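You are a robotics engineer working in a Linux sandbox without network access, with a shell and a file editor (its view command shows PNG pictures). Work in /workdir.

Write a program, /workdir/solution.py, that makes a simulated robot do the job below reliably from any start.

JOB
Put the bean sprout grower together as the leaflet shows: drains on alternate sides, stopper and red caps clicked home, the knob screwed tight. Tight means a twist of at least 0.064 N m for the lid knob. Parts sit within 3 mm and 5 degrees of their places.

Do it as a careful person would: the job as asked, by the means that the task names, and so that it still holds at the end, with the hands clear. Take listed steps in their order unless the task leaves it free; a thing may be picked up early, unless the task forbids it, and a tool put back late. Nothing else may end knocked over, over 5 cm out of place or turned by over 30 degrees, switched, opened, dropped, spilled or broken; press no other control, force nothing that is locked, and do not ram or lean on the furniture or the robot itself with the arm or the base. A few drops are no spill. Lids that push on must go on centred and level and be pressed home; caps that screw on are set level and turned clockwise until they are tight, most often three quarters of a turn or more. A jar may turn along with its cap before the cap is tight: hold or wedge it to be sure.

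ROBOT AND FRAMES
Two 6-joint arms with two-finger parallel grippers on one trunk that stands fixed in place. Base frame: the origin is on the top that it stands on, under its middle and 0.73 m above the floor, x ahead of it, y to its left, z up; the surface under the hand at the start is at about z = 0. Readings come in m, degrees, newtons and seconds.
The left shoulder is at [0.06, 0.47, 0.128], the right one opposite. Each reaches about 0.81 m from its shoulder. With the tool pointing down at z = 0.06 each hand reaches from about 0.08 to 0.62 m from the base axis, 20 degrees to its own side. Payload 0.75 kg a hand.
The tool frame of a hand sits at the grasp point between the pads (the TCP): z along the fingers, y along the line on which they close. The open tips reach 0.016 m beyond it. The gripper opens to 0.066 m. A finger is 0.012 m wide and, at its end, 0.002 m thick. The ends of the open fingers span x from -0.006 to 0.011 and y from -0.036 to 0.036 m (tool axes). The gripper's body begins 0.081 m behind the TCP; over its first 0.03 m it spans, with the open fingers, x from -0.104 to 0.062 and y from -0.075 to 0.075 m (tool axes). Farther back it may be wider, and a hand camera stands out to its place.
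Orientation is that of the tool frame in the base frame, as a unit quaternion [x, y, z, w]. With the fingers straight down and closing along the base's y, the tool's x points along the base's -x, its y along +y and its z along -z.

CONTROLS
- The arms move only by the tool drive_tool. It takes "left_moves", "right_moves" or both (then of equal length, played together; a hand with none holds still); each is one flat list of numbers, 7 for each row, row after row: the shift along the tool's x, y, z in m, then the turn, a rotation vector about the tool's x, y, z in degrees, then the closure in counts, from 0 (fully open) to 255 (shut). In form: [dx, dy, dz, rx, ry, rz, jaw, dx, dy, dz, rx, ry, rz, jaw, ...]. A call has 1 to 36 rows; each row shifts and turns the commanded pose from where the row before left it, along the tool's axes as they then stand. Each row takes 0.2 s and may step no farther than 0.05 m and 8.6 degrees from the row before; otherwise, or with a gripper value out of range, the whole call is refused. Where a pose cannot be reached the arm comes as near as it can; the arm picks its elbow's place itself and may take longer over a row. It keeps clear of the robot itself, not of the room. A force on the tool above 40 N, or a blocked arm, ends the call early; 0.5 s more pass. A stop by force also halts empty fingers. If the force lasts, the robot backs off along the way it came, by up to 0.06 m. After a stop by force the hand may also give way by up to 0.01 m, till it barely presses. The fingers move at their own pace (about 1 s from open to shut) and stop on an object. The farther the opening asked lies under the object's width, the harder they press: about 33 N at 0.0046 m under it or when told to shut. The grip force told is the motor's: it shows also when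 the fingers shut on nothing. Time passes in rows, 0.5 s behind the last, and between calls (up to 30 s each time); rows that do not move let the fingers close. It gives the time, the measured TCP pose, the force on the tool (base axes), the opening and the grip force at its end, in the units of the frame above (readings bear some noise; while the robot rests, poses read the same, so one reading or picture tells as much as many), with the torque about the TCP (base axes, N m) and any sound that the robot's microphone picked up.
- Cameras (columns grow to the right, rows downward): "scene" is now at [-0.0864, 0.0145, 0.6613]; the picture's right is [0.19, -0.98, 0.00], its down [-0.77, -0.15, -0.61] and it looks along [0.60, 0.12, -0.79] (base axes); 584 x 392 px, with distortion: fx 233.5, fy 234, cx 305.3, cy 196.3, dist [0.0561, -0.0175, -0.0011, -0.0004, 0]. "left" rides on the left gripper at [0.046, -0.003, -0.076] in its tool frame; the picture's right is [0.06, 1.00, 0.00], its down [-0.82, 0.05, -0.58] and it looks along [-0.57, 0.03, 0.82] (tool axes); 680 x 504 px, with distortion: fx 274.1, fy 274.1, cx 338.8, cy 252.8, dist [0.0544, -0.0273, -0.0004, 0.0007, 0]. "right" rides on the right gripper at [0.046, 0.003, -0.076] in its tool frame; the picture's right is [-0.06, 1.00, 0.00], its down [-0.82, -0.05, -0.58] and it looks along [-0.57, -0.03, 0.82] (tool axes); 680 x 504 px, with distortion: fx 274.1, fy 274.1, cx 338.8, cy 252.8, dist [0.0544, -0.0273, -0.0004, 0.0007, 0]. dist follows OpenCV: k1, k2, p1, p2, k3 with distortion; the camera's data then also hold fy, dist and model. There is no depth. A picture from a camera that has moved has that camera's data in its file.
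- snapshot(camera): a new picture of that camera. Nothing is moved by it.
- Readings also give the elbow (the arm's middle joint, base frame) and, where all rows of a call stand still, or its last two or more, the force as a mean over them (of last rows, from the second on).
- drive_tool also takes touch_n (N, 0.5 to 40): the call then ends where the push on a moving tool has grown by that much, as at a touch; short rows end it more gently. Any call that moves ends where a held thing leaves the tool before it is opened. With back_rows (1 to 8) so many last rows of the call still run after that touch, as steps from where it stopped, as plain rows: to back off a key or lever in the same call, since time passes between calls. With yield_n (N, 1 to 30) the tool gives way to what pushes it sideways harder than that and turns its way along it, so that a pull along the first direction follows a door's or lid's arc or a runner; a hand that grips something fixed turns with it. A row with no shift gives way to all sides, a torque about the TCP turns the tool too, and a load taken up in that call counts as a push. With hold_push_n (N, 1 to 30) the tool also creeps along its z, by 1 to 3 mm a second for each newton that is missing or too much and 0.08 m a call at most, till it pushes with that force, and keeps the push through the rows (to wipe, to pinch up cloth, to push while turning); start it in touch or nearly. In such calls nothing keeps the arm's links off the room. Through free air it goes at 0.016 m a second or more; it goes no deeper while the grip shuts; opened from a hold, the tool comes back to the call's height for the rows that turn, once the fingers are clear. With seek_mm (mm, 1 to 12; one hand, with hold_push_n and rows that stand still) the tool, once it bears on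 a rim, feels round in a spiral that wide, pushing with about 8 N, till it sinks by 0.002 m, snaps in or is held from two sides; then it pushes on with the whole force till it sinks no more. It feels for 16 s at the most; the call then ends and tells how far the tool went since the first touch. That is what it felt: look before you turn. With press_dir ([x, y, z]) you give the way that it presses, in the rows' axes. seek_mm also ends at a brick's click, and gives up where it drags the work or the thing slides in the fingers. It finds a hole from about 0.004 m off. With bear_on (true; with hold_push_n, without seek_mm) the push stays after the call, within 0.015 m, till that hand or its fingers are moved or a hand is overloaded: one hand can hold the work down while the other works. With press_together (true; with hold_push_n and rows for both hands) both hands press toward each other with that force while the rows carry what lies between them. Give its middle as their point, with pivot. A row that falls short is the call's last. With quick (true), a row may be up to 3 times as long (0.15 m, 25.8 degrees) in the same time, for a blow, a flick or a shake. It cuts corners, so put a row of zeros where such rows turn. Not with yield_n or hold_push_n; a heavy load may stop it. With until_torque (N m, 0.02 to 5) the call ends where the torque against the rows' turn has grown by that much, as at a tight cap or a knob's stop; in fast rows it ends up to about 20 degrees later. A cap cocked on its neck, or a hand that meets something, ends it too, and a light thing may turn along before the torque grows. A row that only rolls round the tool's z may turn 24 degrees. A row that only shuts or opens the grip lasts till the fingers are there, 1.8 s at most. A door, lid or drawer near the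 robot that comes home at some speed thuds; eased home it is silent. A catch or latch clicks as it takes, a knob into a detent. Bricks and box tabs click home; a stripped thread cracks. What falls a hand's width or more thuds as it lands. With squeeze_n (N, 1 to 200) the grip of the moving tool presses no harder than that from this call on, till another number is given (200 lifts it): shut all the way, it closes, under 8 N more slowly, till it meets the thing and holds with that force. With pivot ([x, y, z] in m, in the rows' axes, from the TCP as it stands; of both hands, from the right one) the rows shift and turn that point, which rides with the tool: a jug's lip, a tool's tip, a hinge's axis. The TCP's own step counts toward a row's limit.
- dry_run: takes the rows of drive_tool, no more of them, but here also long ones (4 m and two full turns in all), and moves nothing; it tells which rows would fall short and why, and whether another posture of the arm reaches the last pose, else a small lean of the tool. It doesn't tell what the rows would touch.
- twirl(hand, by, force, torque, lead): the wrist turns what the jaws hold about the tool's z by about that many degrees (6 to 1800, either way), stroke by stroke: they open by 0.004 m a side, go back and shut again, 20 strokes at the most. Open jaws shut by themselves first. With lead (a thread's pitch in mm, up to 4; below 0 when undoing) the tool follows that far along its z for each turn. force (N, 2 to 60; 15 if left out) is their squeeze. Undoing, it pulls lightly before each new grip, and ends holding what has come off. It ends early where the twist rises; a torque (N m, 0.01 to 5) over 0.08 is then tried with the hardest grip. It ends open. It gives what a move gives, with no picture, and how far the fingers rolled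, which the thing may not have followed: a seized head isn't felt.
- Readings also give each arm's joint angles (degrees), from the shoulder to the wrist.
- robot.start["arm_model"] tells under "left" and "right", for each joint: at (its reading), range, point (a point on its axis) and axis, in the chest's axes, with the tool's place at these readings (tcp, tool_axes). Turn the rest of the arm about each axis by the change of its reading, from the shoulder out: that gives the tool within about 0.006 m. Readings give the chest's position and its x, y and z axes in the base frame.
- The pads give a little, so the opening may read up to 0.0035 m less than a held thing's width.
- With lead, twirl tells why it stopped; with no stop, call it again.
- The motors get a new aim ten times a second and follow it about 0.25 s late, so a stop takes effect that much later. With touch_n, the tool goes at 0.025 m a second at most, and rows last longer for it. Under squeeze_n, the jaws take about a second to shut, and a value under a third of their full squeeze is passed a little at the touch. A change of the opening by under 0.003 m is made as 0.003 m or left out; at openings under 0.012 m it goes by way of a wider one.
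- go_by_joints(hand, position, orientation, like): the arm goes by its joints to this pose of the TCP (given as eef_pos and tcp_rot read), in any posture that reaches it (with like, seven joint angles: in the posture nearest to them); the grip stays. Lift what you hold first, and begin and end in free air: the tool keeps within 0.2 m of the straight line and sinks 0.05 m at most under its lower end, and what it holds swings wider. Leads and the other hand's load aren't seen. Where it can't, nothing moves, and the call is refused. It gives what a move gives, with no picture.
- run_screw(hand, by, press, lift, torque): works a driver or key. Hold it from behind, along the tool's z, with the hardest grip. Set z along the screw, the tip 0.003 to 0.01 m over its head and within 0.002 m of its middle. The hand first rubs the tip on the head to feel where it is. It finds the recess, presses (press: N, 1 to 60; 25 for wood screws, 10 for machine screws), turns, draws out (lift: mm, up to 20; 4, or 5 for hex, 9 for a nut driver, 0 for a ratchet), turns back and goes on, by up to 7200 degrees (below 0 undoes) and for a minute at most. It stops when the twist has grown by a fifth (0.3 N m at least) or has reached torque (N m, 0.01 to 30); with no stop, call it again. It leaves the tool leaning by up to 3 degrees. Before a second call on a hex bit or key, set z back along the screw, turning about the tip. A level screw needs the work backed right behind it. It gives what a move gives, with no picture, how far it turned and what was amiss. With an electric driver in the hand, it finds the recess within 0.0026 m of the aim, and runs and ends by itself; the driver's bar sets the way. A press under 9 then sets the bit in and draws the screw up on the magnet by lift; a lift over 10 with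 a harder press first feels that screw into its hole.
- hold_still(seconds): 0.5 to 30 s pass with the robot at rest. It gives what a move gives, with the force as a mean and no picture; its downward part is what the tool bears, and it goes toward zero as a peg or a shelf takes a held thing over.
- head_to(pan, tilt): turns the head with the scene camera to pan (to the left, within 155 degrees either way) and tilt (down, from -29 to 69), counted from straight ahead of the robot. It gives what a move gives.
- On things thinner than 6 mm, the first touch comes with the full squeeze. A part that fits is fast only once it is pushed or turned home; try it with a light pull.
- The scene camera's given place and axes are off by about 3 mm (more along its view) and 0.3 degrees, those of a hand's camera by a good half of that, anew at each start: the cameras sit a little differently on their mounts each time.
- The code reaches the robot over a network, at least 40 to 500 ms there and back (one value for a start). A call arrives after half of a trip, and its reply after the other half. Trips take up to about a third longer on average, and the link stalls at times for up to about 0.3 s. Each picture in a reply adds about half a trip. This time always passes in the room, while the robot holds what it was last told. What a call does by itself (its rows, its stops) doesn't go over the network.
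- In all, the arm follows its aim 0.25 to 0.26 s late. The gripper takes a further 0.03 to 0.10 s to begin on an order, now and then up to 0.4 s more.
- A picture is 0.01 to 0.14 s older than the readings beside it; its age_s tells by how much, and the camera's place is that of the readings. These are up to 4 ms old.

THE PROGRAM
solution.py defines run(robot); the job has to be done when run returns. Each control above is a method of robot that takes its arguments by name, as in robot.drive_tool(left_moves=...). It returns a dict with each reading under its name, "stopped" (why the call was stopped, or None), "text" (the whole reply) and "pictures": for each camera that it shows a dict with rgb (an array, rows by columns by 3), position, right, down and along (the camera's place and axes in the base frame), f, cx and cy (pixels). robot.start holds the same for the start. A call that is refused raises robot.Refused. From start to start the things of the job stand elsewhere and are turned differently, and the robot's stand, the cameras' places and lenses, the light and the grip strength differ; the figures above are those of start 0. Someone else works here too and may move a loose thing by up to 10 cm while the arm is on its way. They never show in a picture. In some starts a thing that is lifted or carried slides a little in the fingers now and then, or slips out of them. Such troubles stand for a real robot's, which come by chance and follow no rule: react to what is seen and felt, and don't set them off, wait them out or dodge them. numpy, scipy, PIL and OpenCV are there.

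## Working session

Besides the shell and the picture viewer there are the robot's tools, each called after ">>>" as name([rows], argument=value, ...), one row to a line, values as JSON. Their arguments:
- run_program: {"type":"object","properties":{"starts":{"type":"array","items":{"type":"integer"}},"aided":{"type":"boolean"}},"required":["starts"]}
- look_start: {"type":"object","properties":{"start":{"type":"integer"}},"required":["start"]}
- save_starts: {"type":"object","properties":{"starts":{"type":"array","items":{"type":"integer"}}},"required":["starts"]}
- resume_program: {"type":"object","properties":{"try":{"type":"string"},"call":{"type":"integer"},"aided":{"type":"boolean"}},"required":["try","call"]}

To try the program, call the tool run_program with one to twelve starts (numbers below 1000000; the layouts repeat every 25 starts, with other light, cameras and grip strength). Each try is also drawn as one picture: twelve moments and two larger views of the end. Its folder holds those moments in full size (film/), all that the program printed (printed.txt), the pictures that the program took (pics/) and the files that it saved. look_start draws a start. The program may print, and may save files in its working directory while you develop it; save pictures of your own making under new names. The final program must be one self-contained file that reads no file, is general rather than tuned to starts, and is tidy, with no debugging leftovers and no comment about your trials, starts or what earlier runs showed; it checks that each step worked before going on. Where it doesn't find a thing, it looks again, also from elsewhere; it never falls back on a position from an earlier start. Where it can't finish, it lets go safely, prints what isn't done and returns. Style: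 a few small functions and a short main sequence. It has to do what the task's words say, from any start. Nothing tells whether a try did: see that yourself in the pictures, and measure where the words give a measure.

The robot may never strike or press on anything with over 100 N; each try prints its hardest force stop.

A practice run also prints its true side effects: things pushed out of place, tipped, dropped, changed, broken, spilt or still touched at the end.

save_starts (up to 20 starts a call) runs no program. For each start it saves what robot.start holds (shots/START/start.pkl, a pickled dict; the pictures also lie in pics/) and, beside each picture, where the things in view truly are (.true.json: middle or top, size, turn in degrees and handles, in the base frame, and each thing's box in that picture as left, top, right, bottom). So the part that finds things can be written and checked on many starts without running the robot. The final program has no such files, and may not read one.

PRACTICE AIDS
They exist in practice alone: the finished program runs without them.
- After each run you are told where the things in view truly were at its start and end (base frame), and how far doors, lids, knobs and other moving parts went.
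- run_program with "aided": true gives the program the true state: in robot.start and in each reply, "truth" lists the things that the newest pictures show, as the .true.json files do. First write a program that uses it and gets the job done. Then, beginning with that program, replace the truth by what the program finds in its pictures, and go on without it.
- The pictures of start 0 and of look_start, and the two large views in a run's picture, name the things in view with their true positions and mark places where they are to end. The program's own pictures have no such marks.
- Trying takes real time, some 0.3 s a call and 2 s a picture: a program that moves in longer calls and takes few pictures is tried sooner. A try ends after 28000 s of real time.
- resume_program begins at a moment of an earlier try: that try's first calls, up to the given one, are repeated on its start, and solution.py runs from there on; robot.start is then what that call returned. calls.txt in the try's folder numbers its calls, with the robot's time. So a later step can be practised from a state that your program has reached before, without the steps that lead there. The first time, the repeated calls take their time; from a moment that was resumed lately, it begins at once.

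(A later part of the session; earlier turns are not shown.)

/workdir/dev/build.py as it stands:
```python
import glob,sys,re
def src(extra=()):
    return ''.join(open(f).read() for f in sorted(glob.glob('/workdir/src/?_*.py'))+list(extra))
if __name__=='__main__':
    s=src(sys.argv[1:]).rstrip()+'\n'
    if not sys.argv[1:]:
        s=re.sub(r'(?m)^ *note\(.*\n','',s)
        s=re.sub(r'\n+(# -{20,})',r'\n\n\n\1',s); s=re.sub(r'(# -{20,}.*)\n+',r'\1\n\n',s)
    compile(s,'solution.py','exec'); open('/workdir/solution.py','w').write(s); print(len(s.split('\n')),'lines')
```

```bash
cd /workdir; ls; ls dev src; wc -l src/*
```

```text
dev
pics
runs
shots
solution.py
src
start0
dev:
base.py
bench.pkl
bm.py
build.py
c1.py
c2.py
c3.py
c4.py
c5.py
c6.py
cal006.pkl
cal5.pkl
camL.pkl
camR.pkl
capcalls.py
clean026.py
ed.py
ev.py
f1.txt
f2.txt
fake.py
geo.py
hand.pkl
hb.npy
hb.py
inv.py
k1.py
kin.py
lg.py
logger.py
m.py
mkbench.py
mkhand.py
mksmall.py
mont.py
moves.py
nt
p1.py
p1a.txt
p1b.txt
places.pkl
q1.py
q2.py
q3.py
q4.py
q5.py
q6.py
q7.py
r1.py
r2.py
r3.py
r4.py
r5.py
ref0.pkl
ref1.pkl
s1.py
s10.py
s2.py
s3.py
s4.py
s5.py
s6.py
s7.py
s8.py
s9.py
sb.py
small.pkl
src_bak5
src_bak6
src_bak7
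stops.py
sunk.py
t1.py
t10.py
t11.py
t2.py
t3.py
t4.py
t5.py
t6.py
t7.py
t8.py
t9.py
v1.py
v10.py
v11.py
v12.py
v13.py
v14.py
v15.py
v2.py
v3.py
v4.py
v5.pkl
v5.py
v6.py
v7.py
v8.py
v9.py
vis.py
x1.py
x2.py
x3.py
x_dab.py
x_peck.py

src:
a_geometry.py
b_shapes.py
c_vision.py
d_kinematics.py
e_arm.py
f_bench.py
g_job.py
h_place.py
   62 src/a_geometry.py
  158 src/b_shapes.py
  298 src/c_vision.py
  148 src/d_kinematics.py
  224 src/e_arm.py
  220 src/f_bench.py
  164 src/g_job.py
  393 src/h_place.py
 1667 total
```

```bash
cd /workdir; cat src/h_place.py
```

```text
# ---------------------------------------------------------------- placing parts

# For each kind: how high over its seat it first meets the part below.
ENTRIES = {STOPPER: 9.5, CAP: 16, KNOB: 12}
GAP = 6
STROKE = 145
FINE = np.array([0.8, 0.8, 9, 1.3, 1.3, 0.5])


def find_base(bench, picture, base):
    """Whether a picture shows the top of the stack where it was. If it shows it elsewhere, that is noted."""
    before = level(base.T, base.z)
    found = find_standing(bench, picture, base)
    if not found:
        fits = [locate(picture, base.shape, pose(x, y) @ before, (18, 18, 2, 0.7, 0.7, 6), bench.solids(*bench.stack))
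                for x in range(-100, 101, 40) for y in range(-100, 101, 40)]
        fit = max(fits, key=lambda fit: fit.share * fit.count)
        note("  stack search", vector(inv(before) @ fit.T), fit.share, fit.count)
        if fit.share > 0.7 and fit.count > 50:
            base.T = fit.T
    for part in bench.stack:
        if part is not base:
            part.T = level(base.T, base.z) @ inv(before) @ part.T
    return found


def watch(bench, arm, picture, part):
    """Sees how a part lies in the hand."""
    spread = (2, 2, 1.5, 1.2, 1.2, 0.01) if part.shape.round else (3, 3, 3, 2, 2, 2)
    seen = any(find(bench, picture, part, arm.carried, np.multiply(spread, k)) for k in (1, 3, 6))
    if not (seen and holds(arm, part.shape)):
        raise Trouble(f"the {part.shape.name} is not seen in the hand")
    arm.hold(part)


def go_over(bench, arm, part, entry, gap):
    bench.travel(arm, arm.camera.true_tool(arm.poised(entry, gap)), [part], descent=24)


def let_go(arm):
    """Opens the fingers a little and lifts the hand. Fingers that meet a wall are first drawn up from it."""
    held = arm.width
    arm.set_jaws(held + 12)
    if arm.width < held + 9.5:
        note("  walled", held, arm.width)
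        arm.set_jaws((held + arm.width) / 2)
        arm.move(pose(z=6) @ arm.tool, 3)
        arm.set_jaws(held + 7)
    arm.load = None
    arm.move(pose(z=50) @ arm.tool, 15)


def set_down(bench, arm, part, T):
    """Stands the part in the hand on the table."""
    go_over(bench, arm, part, T, GAP + 2)
    arm.move(arm.holding_at(pose(z=-3) @ T), 4, learn=0)
    part.T, part.z = level(arm.carried), 0.0
    let_go(arm)


def post_watcher(bench, arm, part, base, place, entry):
    """Has the load wait beside the stack, and the free hand's camera look at the stack's top."""
    watcher = bench.other(arm)
    for _ in range(3):
        T = arm.holding_at(base.T @ entry)
        aside = (SHOULDERS[arm.side] - T[:3, 3]) * (0.28, 0.28, 0) + (0, 0, 30)
        way = [T, arm.holding_at(base.T @ place), pose(z=60) @ T, pose(*aside) @ T]
        bench.park(watcher)
        bench.travel(arm, way[-1], [part])
        room = np.vstack([arm.loaded(arm.camera.joints_for(U)) for U in way])
        target = base.T[:3, 3] + (0, 0, base.shape.height + 10)
        part.T = arm.carried
        if find_base(bench, bench.look(watcher, target, 240, (40, 55), room, screens=[(Fingers(0), T)]), base):
            return watcher
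    raise Trouble("the stack is not seen well")


def sits(part, goal):
    """Whether a part is seen at its goal, as nearly as a picture can tell."""
    miss = vector(inv(goal) @ part.T)
    note("  sits", miss, true_near(part.shape, part.T))
    slack = 2 * (part.shape is MESH)
    return norm(miss[:2]) < 4 + slack and abs(miss[2]) < 2.3 + slack and norm(miss[3:5]) < 2 and abs(miss[5]) < 4


def ease_in(bench, arm, watcher, part, inside):
    """Lowers a load past the rim. While an edge rests on the rim, it is shifted toward its low side."""
    for depth in (2, 4, 6, 7):
        arm.sink(inside[2, 3] - depth)
        find(bench, watcher.camera.picture(), part, arm.carried, (3, 3, 3, 4, 4, 1))
        miss = inv(inside) @ part.T
        note("  sunk", vector(miss), vector(inv(inside) @ arm.carried), true_near(part.shape, part.T))
        if miss[2, 3] + part.shape.half * abs(miss[2, :2]).sum() < 0.6 * NESTING:
            return True
        if tilt_of(miss) < 1:
            return False
        arm.trim(inside, np.r_[1.6 * miss[:2, 2] / norm(miss[:2, 2]), np.zeros(4)])
    return False


def line_up(bench, arm, watcher, part, entry):
    """Holds the load just over the pose in which it is to enter, as the watching camera shows it."""
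    go_over(bench, arm, part, entry, GAP + 2)
    for _ in range(3):
        watch(bench, arm, watcher.camera.picture(), part)
        if (abs(arm.landing(arm.joints, entry)) < 1.2 * FINE).all():
            break
        arm.aim(entry, GAP, FINE)
    note("  landing", arm.landing(arm.joints, entry), true_near(part.shape, part.T))


def leave_seated(bench, arm, watcher, part, goal):
    """Lets go, and sees with either hand's camera that the part sits."""
    let_go(arm)
    part.z = goal[2, 3]
    if not any(find(bench, looker.camera.picture(), part, goal, (2,) * 6) and sits(part, goal)
               for looker in (watcher, arm)):
        raise Trouble(f"the {part.shape.name} does not sit")
    bench.park(watcher)


def nest(bench, arm, part, base, place):
    """Sets a tray or the lid on the stack. Further tries vary along the line of sight, which is seen worst."""
    rise = pose(z=NESTING)
    watcher = post_watcher(bench, arm, part, base, place, place @ rise)
    goal = base.T @ place
    sight = (goal - watcher.tool)[:2, 3] / apart(goal, watcher.tool)
    for nudge in (0, 0, 1.5, -1.5):
        line_up(bench, arm, watcher, part, pose(*nudge * sight) @ goal @ rise)
        if ease_in(bench, arm, watcher, part, goal):
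            return leave_seated(bench, arm, watcher, part, goal)
        arm.follow(arm.line(arm.joints, arm.poised(goal @ rise, GAP + 4), 6))
    raise Trouble(f"the {part.shape.name} does not go in")


def slide_in(bench, arm, part, base, place):
    """Lays a mesh into a tray. It is a close fit, so it goes in aslant, the edge near the arm first."""
    side = np.sign(carry(inv(base.T @ place), SHOULDERS[arm.side])[0])
    way = [place @ pose(side * x, 0, z, ry=side * slant)
           for x, z, slant in ((-5, 50, 14), (-4.5, 42, 14), (1.5, 30, 14), (1.5, 18, 13), (0.5, 6, 4), (0, -1, 0))]
    watcher = post_watcher(bench, arm, part, base, place, way[0])
    for _ in range(3):
        line_up(bench, arm, watcher, part, base.T @ way[0])
        arm.lead([arm.holding_at(base.T @ T) for T in way[1:]], 3, learn=0)
        note("  down", vector(inv(base.T @ place) @ arm.carried))
        if (arm.carried - base.T @ place)[2, 3] < 8:
            return leave_seated(bench, arm, watcher, part, base.T @ place)
        arm.lead([arm.holding_at(base.T @ T) for T in (way[3], way[1], pose(z=15) @ way[0])], 6)
    raise Trouble("the mesh does not go in")


def come_close(bench, arm, part, base, entry):
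    """Holds a small part just over its entry on the base, by the camera of the hand that holds it."""
    for _ in range(3):
        go_over(bench, arm, part, base.T @ entry, 45)
        picture = arm.camera.picture()
        watch(bench, arm, picture, part)
        if find_base(bench, picture, base):
            arm.follow(arm.line(arm.joints, arm.poised(base.T @ entry, GAP + 2), 8))
            return find_base(bench, arm.camera.picture(), base)
    raise Trouble("the stack is not seen well")


def dab(arm, entry):
    """Lowers the load lightly onto its entry. True if it sinks in."""
    arm.aim(entry, GAP, FINE * (0.8, 0.8, 1, 1.2, 1.2, 9))
    note("  landing", arm.landing(arm.joints, entry))
    arm.sink(entry[2, 3] - 8)
    return (entry - arm.carried)[2, 3] > 2.6


def slip_on(bench, arm, part, base, place):
    """Brings a small part into its hole or onto its peg.

    Forcing it would tilt it in the fingers, so where it bears on, the next likeliest spot is tried."""
    rise = pose(z=ENTRIES[part.shape])
    come_close(bench, arm, part, base, place @ rise)
    entry, spots = base.T @ place @ rise, np.mgrid[-3:3.1:0.5, -3:3.1:0.5].reshape(2, -1).T
    chances = np.exp(-0.5 * (((spots + (0.5, 0)) / (1.1, 0.8)) ** 2).sum(1))
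    spots = spots @ upright(arm.tool)[:2, :2].T
    for _ in range(6):
        sunk = dab(arm, pose(*spots[chances.argmax()]) @ entry)
        note("  dab", upright(arm.tool)[:3, :3].T @ (arm.carried - entry)[:3, 3], LOG[-1][arm.side + "_contact_force"])
        if sunk:
            arm.move(arm.holding_at(base.T @ place @ pose(z=-2)), 4, learn=0)
            note("  sunk", vector(inv(base.T @ place) @ arm.carried))
            break
        chances *= 1 - 0.9 * np.exp(-0.25 * norm(spots - (arm.carried - entry)[:2, 3], axis=1) ** 2)
        arm.follow(arm.line(arm.joints, arm.poised(entry, GAP + 2), 4))
    if not arm.snapped and (entry - arm.carried)[2, 3] < 4:
        raise Trouble(f"the {part.shape.name} does not go on")


def stance(arm, lower=0):
    """The tool pose, upright and centred, for the small part in the hand."""
    T = upright(arm.tool)
    T[:3, 3] = arm.carried[:3, 3] + (0, 0, BITES[arm.load.shape][0] + TIP - lower)
    return T


def grip_anew(arm, shape, joints):
    """Lets go of a small part that stands on its peg, and grips it again at other joint angles."""
    arm.ease()
    arm.set_jaws(BITES[shape][1] + 11)
    arm.follow(list(np.linspace(arm.joints, joints, 4)[1:]), learn=0)
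    arm.settle(arm.camera.true_tool(joints), 1.2, 3)
    arm.set_jaws(0)


def click_home(bench, arm, part, base, place):
    """Fits the stopper or a cap and pushes ever harder till it snaps in."""
    arm.snapped = False
    slip_on(bench, arm, part, base, place)
    if not arm.snapped and tilt_of(arm.tool @ DOWN) > 3:
        part.T = arm.carried
        grip_anew(arm, part.shape, arm.camera.joints_for(stance(arm)))
        arm.hold(part)
    with contextlib.suppress(Trouble):
        for _ in range(13):
            if not arm.snapped and apart(arm.carried, base.T @ place) < 7:
                arm.push(4)
                note("  push", vector(inv(base.T @ place) @ arm.carried), LOG[-1][arm.side + "_contact_force"])
    arm.ease()
    part.T, part.z = arm.carried, base.z + place[2, 3]
    let_go(arm)
    if not arm.snapped:
        raise Trouble(f"the {part.shape.name} does not snap in")


def screw_on(bench, arm, part, base, place):
    """Sets the knob on its stud and turns it, stroke by stroke, till a fresh grip finds it tight."""
    arm.snapped, turned = False, 0
    slip_on(bench, arm, part, base, place)
    wound_back = np.r_[arm.camera.joints_for(stance(arm, 2))[:5], -STROKE]
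    arm.load, part.T, part.z = None, base.T @ place, base.z + place[2, 3]
    for _ in range(9):
        with contextlib.suppress(Trouble):
            grip_anew(arm, KNOB, wound_back)
            arm.push(5)
            if turned > 360 and arm.twist(36, 2) and holds(arm, KNOB):
                note("  tight", arm.joints[5] + STROKE, LOG[-1][arm.side + "_ft_torque"], true_near(KNOB, part.T))
                arm.ease()
                return let_go(arm)
            arm.twist(STROKE - arm.joints[5], 8)
            turned += (arm.joints[5] + STROKE) * holds(arm, KNOB)
            note("  twisted", turned, arm.width, arm.tool[:3, 3], true_near(KNOB, part.T))
    raise Stuck("the knob does not come tight")


def free_hands(bench):
    """Stands back what a hand still holds and parks both."""
    for arm in sorted(bench.arms, key=lambda arm: arm.opening > 0):
        part = arm.load
        if part is not None:
            part.T, part.z = level(arm.carried), 0.0
            if holds(arm, part.shape) and part.shape is not BASIN:
                arm.move(pose(z=45) @ arm.tool, 15)
                bench.park(bench.other(arm))
                set_down(bench, arm, part, part.home)
        if arm.opening == 0:
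            let_go(arm)
    for arm in bench.arms:
        bench.park(arm)


def shift(bench, shape, margin, bother):
    """Stands a part of a kind on a spot with a free margin, where it is least bother."""
    def cost(T):
        return bench.crowding(carry_balls(T, shape.balls + (0, 0, margin, margin)), moving) + bother(T)

    moving = [part for part in bench.of(shape) if part.in_the_way]
    spot = min((pose(x, y, rz=-90) for x in range(70, 440, 15) for y in range(-300, 301, 15)), key=cost)
    note("  shift", shape.name, vector(spot), cost(spot))
    arm, part, turned = fetch(bench, shape, Part(shape, spot), np.eye(4))
    arm.move(pose(z=30) @ arm.tool, 15)
    set_down(bench, arm, part, spot @ turned)


def put(bench, shape, base, place, fit):
    """Takes a part of a kind and fits it in a place on the base, trying anew if that fails."""
    note("=====", shape.name, bench.robot.n)
    failure = None
    for _ in range(6):
        try:
            if failure:
                free_hands(bench)
                top = base.T[:3, 3] + (0, 0, base.shape.height)
                with contextlib.suppress(Trouble):
                    find_base(bench, bench.look(bench.nearest_arm(top), top, 230, (10, 45)), base)
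            if isinstance(failure, Unreachable):
                shift(bench, shape, 30, lambda T: stretch(T)[1] / 20 + max(170 - (T - base.T)[0, 3], 0) / 5)
            arm, part, turned = fetch(bench, shape, base, place)
            arm.move(pose(z=30) @ arm.tool, 15)
            fit(bench, arm, part, base, turned)
        except (Trouble, bench.robot.Refused) as trouble:
            failure = trouble
            print(f"Trying again: {trouble}.")
            note("  TROUBLE", trouble, bench.robot.n)
        else:
            part.T, part.z = base.T @ turned, base.z + place[2, 3]
            bench.stack.append(part)
            return part
    raise Stuck(f"the {shape.name} is not in its place")


def lane(basin, T):
    """Balls that fill the basin's way to a pose."""
    return np.vstack([carry_balls(U, BASIN.balls) for U in (T, level((T + basin.T) / 2))])


def work_spot(bench, basin):
    """A spot where both hands reach the top of the finished stack, with few parts in the way to it."""
    def cost(T):
        (near, far), balls = stretch(T), lane(basin, T)
        return (bench.crowding(balls + (0, 0, 8, 8), bench.parts)
                + sum(min(max(20 - part.gap(balls), 0) ** 2 / 30, 2) for part in bench.parts if part is not basin)
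                + max(near - 480, 0) / 5 + max(far - 510, 0) / 20 + abs(T[0, 3] - 200) / 40)

    return min((pose(x, y, rz=yaw) for x in range(180, 330, 10) for y in range(-90, 91, 6)
                for yaw in (-90, yaw_of(basin.T))), key=cost)


def clear_way(bench):
    """Moves aside what lies between the basin and the spot for it, and tells that spot."""
    for _ in range(4):
        basin = bench.seek(BASIN)[0]
        spot = work_spot(bench, basin)
        note("spot", vector(spot))
        part = min((part for part in bench.parts if part is not basin), key=lambda part: part.gap(lane(basin, spot)))
        if part.gap(lane(basin, spot)) > 12:
            return spot
        part.in_the_way = True
        with contextlib.suppress(Trouble):
            shift(bench, part.shape, 10, lambda T: apart(T, part.T) / 100
                  + max(30 - Part(part.shape, T).gap(lane(basin, spot)), 0))
        part.in_the_way = False
        free_hands(bench)
    return level(basin.T)


def slide_basin(bench, spot):
    """Slides the basin, which is too heavy to be lifted, to a spot. True if it is then seen there."""
    arm, basin, _ = fetch(bench, BASIN, Part(BASIN, spot), np.eye(4))
    way = [pose(z=10) @ arm.tool, arm.holding_at(pose(z=10) @ spot)]
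    arm.lead(way + way[-1:], 5, learn=0)
    note("  drawn", vector(arm.carried), LOG[-1][arm.side + "_contact_force"], true_near(BASIN, arm.carried))
    arm.move(arm.holding_at(level(arm.carried)), 4, learn=0)
    basin.T = level(arm.carried)
    let_go(arm)
    return find(bench, arm.camera.picture(), basin, basin.T, (7, 7, 2, 0.7, 0.7, 5)) and apart(basin.T, spot) < 30


def draw_near(bench):
    """Brings the basin to a handy spot, with its label to the robot. If that fails, it is used where it is."""
    for _ in range(3):
        try:
            if slide_basin(bench, clear_way(bench)):
                break
        except Trouble as trouble:
            print(f"Trying again: {trouble}.")
            note("  TROUBLE", trouble, bench.robot.n)
            free_hands(bench)
    return bench.seek(BASIN)[0]


# ---------------------------------------------------------------- the job

def assemble(bench):
    top = draw_near(bench)
    bench.stack = [top]
    put(bench, STOPPER, top, pose(z=3), click_home)
    for shape, turn in ((GREEN, 0), (GREEN, 180), (GREEN, 180), (BLUE, 180)):
        top = put(bench, shape, top, pose(z=top.shape.height - NESTING, rz=turn), nest)
        if shape is GREEN:
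            put(bench, MESH, top, pose(z=FLOOR), slide_in)
        put(bench, CAP, top, pose(PIPE_X, 0, FLOOR), click_home)
    top = put(bench, LID, top, pose(z=top.shape.height - NESTING, rz=180), nest)
    put(bench, KNOB, top, pose(z=24), screw_on)


def run(robot):
    bench = Bench(robot)
    note(setattr(robot, "bench", bench))
    try:
        bench.survey()
        assemble(bench)
        print("The grower is put together.")
    except (Stuck, Trouble, robot.Refused) as trouble:
        left = [f"{count} x {shape.name}" for shape in KIT
                if (count := KIT[shape] - sum(part.shape is shape for part in bench.stack))]
        print(f"Giving up: {trouble}. Not fitted: {', '.join(left)}.")
    with contextlib.suppress(Trouble, robot.Refused):
        free_hands(bench)
```

```bash
cd /workdir; cat src/g_job.py
```

```text
# ---------------------------------------------------------------- taking parts

# For each kind: how high above its foot the fingers bite, and how wide it is there.
BITES = {BASIN: (39, 8), GREEN: (28, 2.2), BLUE: (28, 2.2), MESH: (17, 4.7), LID: (23, 22),
         CAP: (20.5, 16), KNOB: (16, 28), STOPPER: (27, 11)}
TIP = 8  # how far the bite lies beyond the TCP
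LEANS = 0, 5, -5, 10, -10, 15, -15, 20, -20, 30, -30


def grips(shape):
    """The tool poses, in a part's frame, by which it can be held, each with its lean."""
    height, width = BITES[shape]
    if shape in (BASIN, *TRAYS):
        holds = [pose(rz=wall) @ pose(shape.half - 0.4 - width / 2, 0, height, rz=side)
                 for wall in range(0, 360, 90) for side in (90, -90)]
    else:
        holds = [pose(z=height, rz=yaw) for yaw in range(0, 360, 180 if shape is MESH else 15)]
    return [(hold @ DOWN @ pose(ry=lean) @ pose(z=-TIP), lean) for lean in LEANS for hold in holds]


def upright(T):
    """A tool pose turned about its bite till it points straight down."""
    x, y, z = carry(T, np.array([0, 0, TIP]))
    return pose(x, y, z, rz=np.degrees(np.arctan2(-T[0, 1], T[1, 1]))) @ DOWN @ pose(z=-TIP)


def look_pose(part, grip):
    return pose(z=45 if part.shape.round else 70) @ part.T @ grip


def take_cost(bench, arm, part, grip):
    return (bench.hazard(arm, part.T @ grip, BITES[part.shape][1] + 18, [part])
            + bench.hazard(arm, look_pose(part, grip), OPEN, [part]))


def put_cost(bench, arm, part, T):
    ignore = [part] + [p for p in bench.stack if p.shape is MESH]
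    poses = [T, pose(z=50) @ T] + [upright(T)] * part.shape.round
    return sum(bench.hazard(arm, U, BITES[part.shape][1] + 10, ignore) for U in poses) / 2


def stretch(T):
    """How far a pose is from the nearer and from the farther shoulder."""
    return sorted(norm((T[:3, 3] - shoulder)[:2]) for shoulder in SHOULDERS.values())


def leisure(part, base):
    """How well a part can wait: those near the stack and small ones that only one hand reaches cannot."""
    return min(apart(part.T, base.T), 200) / 10 - part.shape.round * np.clip(stretch(part.T)[1] - 600, 0, 90) / 12


def alike(A, B):
    """Whether two grips bite at the same spot and in the same direction."""
    return apart(A, B) < 15 and abs(A[:3, 1] @ B[:3, 1]) > 0.8


def plan(bench, parts, base, place):
    """The easiest arm, part, grip and place on the base."""
    places = [place @ pose(rz=turn) for turn in range(0, 360, 15 if parts[0].shape.round else 360)]
    best = (np.inf,)
    for arm in bench.arms:
        puts = {}
        for part in sorted(parts, key=lambda part: leisure(part, base)):
            for grip, lean in grips(part.shape):
                cost = abs(lean) / 5 + leisure(part, base) + 8 * sum(alike(grip, g) for g in part.tried)
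                cost += take_cost(bench, arm, part, grip) if cost < best[0] else np.inf
                for place in places if cost < min(best[0], 1000) else ():
                    key = (np.round(place @ grip, 2) + 0.0).tobytes()
                    if key not in puts:
                        puts[key] = put_cost(bench, arm, part, base.T @ place @ grip)
                    if cost + puts[key] < best[0]:
                        best = cost + puts[key], arm, part, grip, place
    if best[0] > 70:
        raise Unreachable(f"no hand can bring the {parts[0].shape.name} to its place")
    note("plan", best[0], best[1].side, vector(best[2].T), "grip", yaw_of(best[3] @ DOWN), tilt_of(best[3] @ DOWN), "place", yaw_of(best[4]))
    return best[1:]


def find(bench, picture, part, prior, spread):
    """Whether a picture shows a part near a pose; if so, the part's pose is put right."""
    fit = locate(picture, part.shape, prior, spread, bench.solids(part))
    note("  find", part.shape.name, vector(inv(prior) @ fit.T), "share %.2f count %d score %.2f" % (fit.share, fit.count, fit.score))
    found = fit.share > (0.5 if part in bench.stack else 0.55) and fit.count > 14
    if found:
        part.T = fit.T
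    return found


def find_standing(bench, picture, part):
    """Finds a part upright where it was, or else askew if it has been left loose on the stack."""
    spread = (4, 4, 0.7, 0.3, 0.3, 0.01) if part.shape.round else (4, 4, 2, 0.7, 0.7, 2)
    return (find(bench, picture, part, level(part.T, part.z), spread)
            or part.z > 0 and part not in bench.stack
            and find(bench, picture, part, level(part.T, part.z + 10), (6, 6, 10, 9, 9, 4)))


def replace(bench, part):
    """Searches for a loose part that is not where it was."""
    bench.parts.remove(part)
    bench.misses.append(part.T)
    bench.hunt(part.shape, part.T[:3, 3])


def find_drain(bench, arm, tray):
    """Looks into a tray from above to see on which side its drain pipe stands."""
    near = arm.joints + 100 * WRIST[2] * -np.sign(arm.joints[5])
    picture = bench.look(arm, tray.T[:3, 3] + (0, 0, 20), 190, (0, 12), near=near)
    if not find_standing(bench, picture, tray):
        return replace(bench, tray)
    turn = pipe_turn(picture, tray.shape, tray.T, bench.solids(tray))
    if turn is not None:
        tray.T, tray.drain_known = tray.T @ pose(rz=turn), True


def look_at(bench, arm, part, grip):
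    """Goes over a part and looks. True if it lies as was thought."""
    thought = part.T
    bench.travel(arm, look_pose(part, grip))
    if not find_standing(bench, arm.camera.picture(), part):
        replace(bench, part)
        return False
    return apart(part.T, thought) < 10 and abs(yaw_of(inv(thought) @ part.T)) < 8


def holds(arm, shape):
    """Whether the fingers stand as far apart as they do on a part."""
    width = BITES[shape][1]
    return abs(arm.width - width) < 1.2 + 0.1 * width


def take(bench, arm, part, grip):
    """Grips a part that the hand has just looked at."""
    T = (part.T if part.z else level(part.T, part.T[2, 3])) @ grip
    part.tried.append(grip)
    arm.opening = BITES[part.shape][1] + 19
    arm.move(pose(z=25) @ T, 20)
    arm.move(pose(z=9) @ T, 6, learn=0.8)
    arm.move(pose(z=0.5) @ T, 4, learn=0.5)
    arm.settle(T, 2, 4)
    note("  at grip", vector(inv(T) @ arm.tool))
    arm.set_jaws(0)
    note("  closed", arm.width)
    arm.hold(part)
    part.home = part.home if part.z else level(part.T)
    if not holds(arm, part.shape):
        raise Trouble(f"the {part.shape.name} is not in the fingers")


def fetch(bench, shape, base, place):
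    """Grips a part of a kind so that it can be put in a place on the base."""
    for _ in range(8):
        arm, part, grip, turned = plan(bench, bench.seek(shape), base, place)
        bench.park(bench.other(arm))
        arm.opening = OPEN
        if shape in TRAYS and not part.drain_known:
            find_drain(bench, arm, part)
        elif look_at(bench, arm, part, grip):
            take(bench, arm, part, grip)
            return arm, part, turned
    raise Trouble(f"no {shape.name} is seen well enough to be taken")
```

```bash
cd /workdir/dev; cat m.py; cat logger.py; python3 build.py logger.py m.py; python3 fake.py 7 2>&1 | tail -5
```

```text
run=dev(run)
# ---- dev logging
import pickle, time, traceback
np.set_printoptions(precision=2,suppress=True,linewidth=170)
LOG=[]; TRUTH=[]
NOTES=open('notes.txt','w')
def note(*a): print(*a,file=NOTES,flush=True)
NAMES={'drip basin':BASIN,'sprouting tray':GREEN,'watering tray':BLUE,'seed mesh':MESH,'grower lid':LID,'siphon cap':CAP,'lid knob':KNOB,'basin stopper':STOPPER}
class Spy:
    def __init__(s,robot): s._r=robot; s.start=robot.start; s.Refused=robot.Refused; s.n=0; s.bench=None; s._keep('start',{},robot.start)
    def _keep(s,name,kw,r):
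        e={k:v for k,v in r.items() if k not in('pictures',)}; e['call']=name; e['kw']=kw; e['n']=s.n; e['tag']=name
        e['pictures']={c:{k:v for k,v in p.items() if k!='rgb'}|{'png':cv2.imencode('.png',p['rgb'][:,:,::-1])[1]} for c,p in r.get('pictures',{}).items()}
        b=getattr(s,'bench',None)
        if b: e['state']=dict(parts=[(p.shape.name,p.T) for p in b.parts],errors={c.name:c.errors for c in(b.head,b.left.camera,b.right.camera)},arms={a.side:(a.joints,a.command,a.band.copy(),a.width) for a in b.arms},zs=[(p.z,p.drain_known,p.home) for p in b.parts],stack=[b.parts.index(p) for p in b.stack if p in b.parts],hands={a.side:(a.opening,a.load and (a.load.shape.name,a.grip,b.parts.index(a.load) if a.load in b.parts else None)) for a in b.arms})
        LOG.append(e)
        if 'truth' in r: TRUTH[:]=r['truth']
        extra=[l for l in r['text'].split('\n') if not l.startswith(('left_','right_','chest','head','time_s','truth','stops so far')) and 'joints allow' not in l and l.strip()]
        if name not in('start','snapshot') and (r['stopped'] or extra): note('   #',s.n,name,r['stopped'],[x[:300] for x in extra])
    def __getattr__(s,name):
        def call(**kw):
            s.n+=1; r=getattr(s._r,name)(**kw); s._keep(name,kw,r); return r
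        return call
def true_near(name,T):
    c=[t for t in TRUTH if NAMES.get(t['name']) is name]
    if not c: return None
    t=min(c,key=lambda t:norm(np.array(t['centre'])*1e3-carry(T,np.array([0,0,name.height/2]))))
    return '<%d %d %d yaw %d tilt %d>'%(*(np.array(t['centre'])*1e3).round(),t['yaw'],t['tilt'])
def dev(main):
    def run(robot):
        spy=Spy(robot)
        try: main(spy)
        except Trouble as t: print('GAVE UP',t); note(traceback.format_exc())
        except Exception: print(traceback.format_exc()[-600:]); note(traceback.format_exc())
        pickle.dump(LOG,open('log.pkl','wb'))
    return run
def restore(robot,run,i):
    import glob
    L=pickle.load(open(glob.glob(f'/workdir/runs/{run}*')[0]+'/log.pkl','rb'))
    def dec(r):
        for p in r['pictures'].values(): p['rgb']=cv2.imdecode(p['png'],1)[:,:,::-1].copy()
        return r
    now=robot.start; robot.start=dec(L[0]); b=Bench(robot); robot.start=now; LOG[:]=[{k:v for k,v in L[0].items()}]+L[1:i+1]; robot.n=i
    for p in L[0]['pictures'].values(): del p['rgb']
    by={s.name:s for s in KIT}
    first=next(r for r in L[1:] if 'scene' in r['pictures'] and r['call']=='snapshot'); b.overviews.append(b.head.picture(dec(first)['pictures']['scene'])); del first['pictures']['scene']['rgb']
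    b.parts=[Part(by[n],T) for n,T in next(r['state']['parts'] for r in L if len(r.get('state',{}).get('parts',[]))>=14)]; b.map_clutter()
    st=L[min(i+1,len(L)-1)]['state']; b.parts=[Part(by[n],T) for n,T in st['parts']]; b.stack=[b.parts[k] for k in st['stack']]
    for p,z,(_,T) in zip(b.parts,st['zs'],st['parts']): p.z,p.drain_known,p.home=z; p.T=T
    for c in(b.head,b.left.camera,b.right.camera): c.errors=st['errors'][c.name]
    st=L[i]['state']
    for a in b.arms:
        a.joints,a.command,a.band,a.width=st['arms'][a.side]; a.opening,load=st['hands'][a.side]; a.load=load and (b.parts[load[2]] if len(load)>2 else min(b.loose(by[load[0]]),key=lambda p:norm((p.T-a.tool@load[1])[:3,3]))); a.grip=load and load[1]
        if a.side+'_eef_pos' in now: a.read(now)
    robot.bench=b; return b
def auto(robot,*runs):
    import glob
    for d in sum((glob.glob(f'/workdir/runs/{r}*') for r in runs),[]):
        t=robot.start['time_s']
        n=[int(l.split()[0]) for l in open(d+'/calls.txt') if l.split()[0].isdigit() and abs(float(l.split()[1])-t)<0.06 and 'drive' in l]
        if n:
            L=pickle.load(open(d+'/log.pkl','rb'))
            if all(norm(np.subtract(L[n[0]][k],robot.start[k]))<0.003 for k in('left_eef_pos','right_eef_pos')): del L; return restore(robot,d.split('/')[-1],n[0])
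    raise Exception('no match %s'%t)
1732 lines
7 spot(200,-48,-89) |S |G |M seem27 |C |G |M seem42 |C |G |M planr48/15 seem44 |C |B |C |L |K seel47 rows 2260 cpu 12s
```

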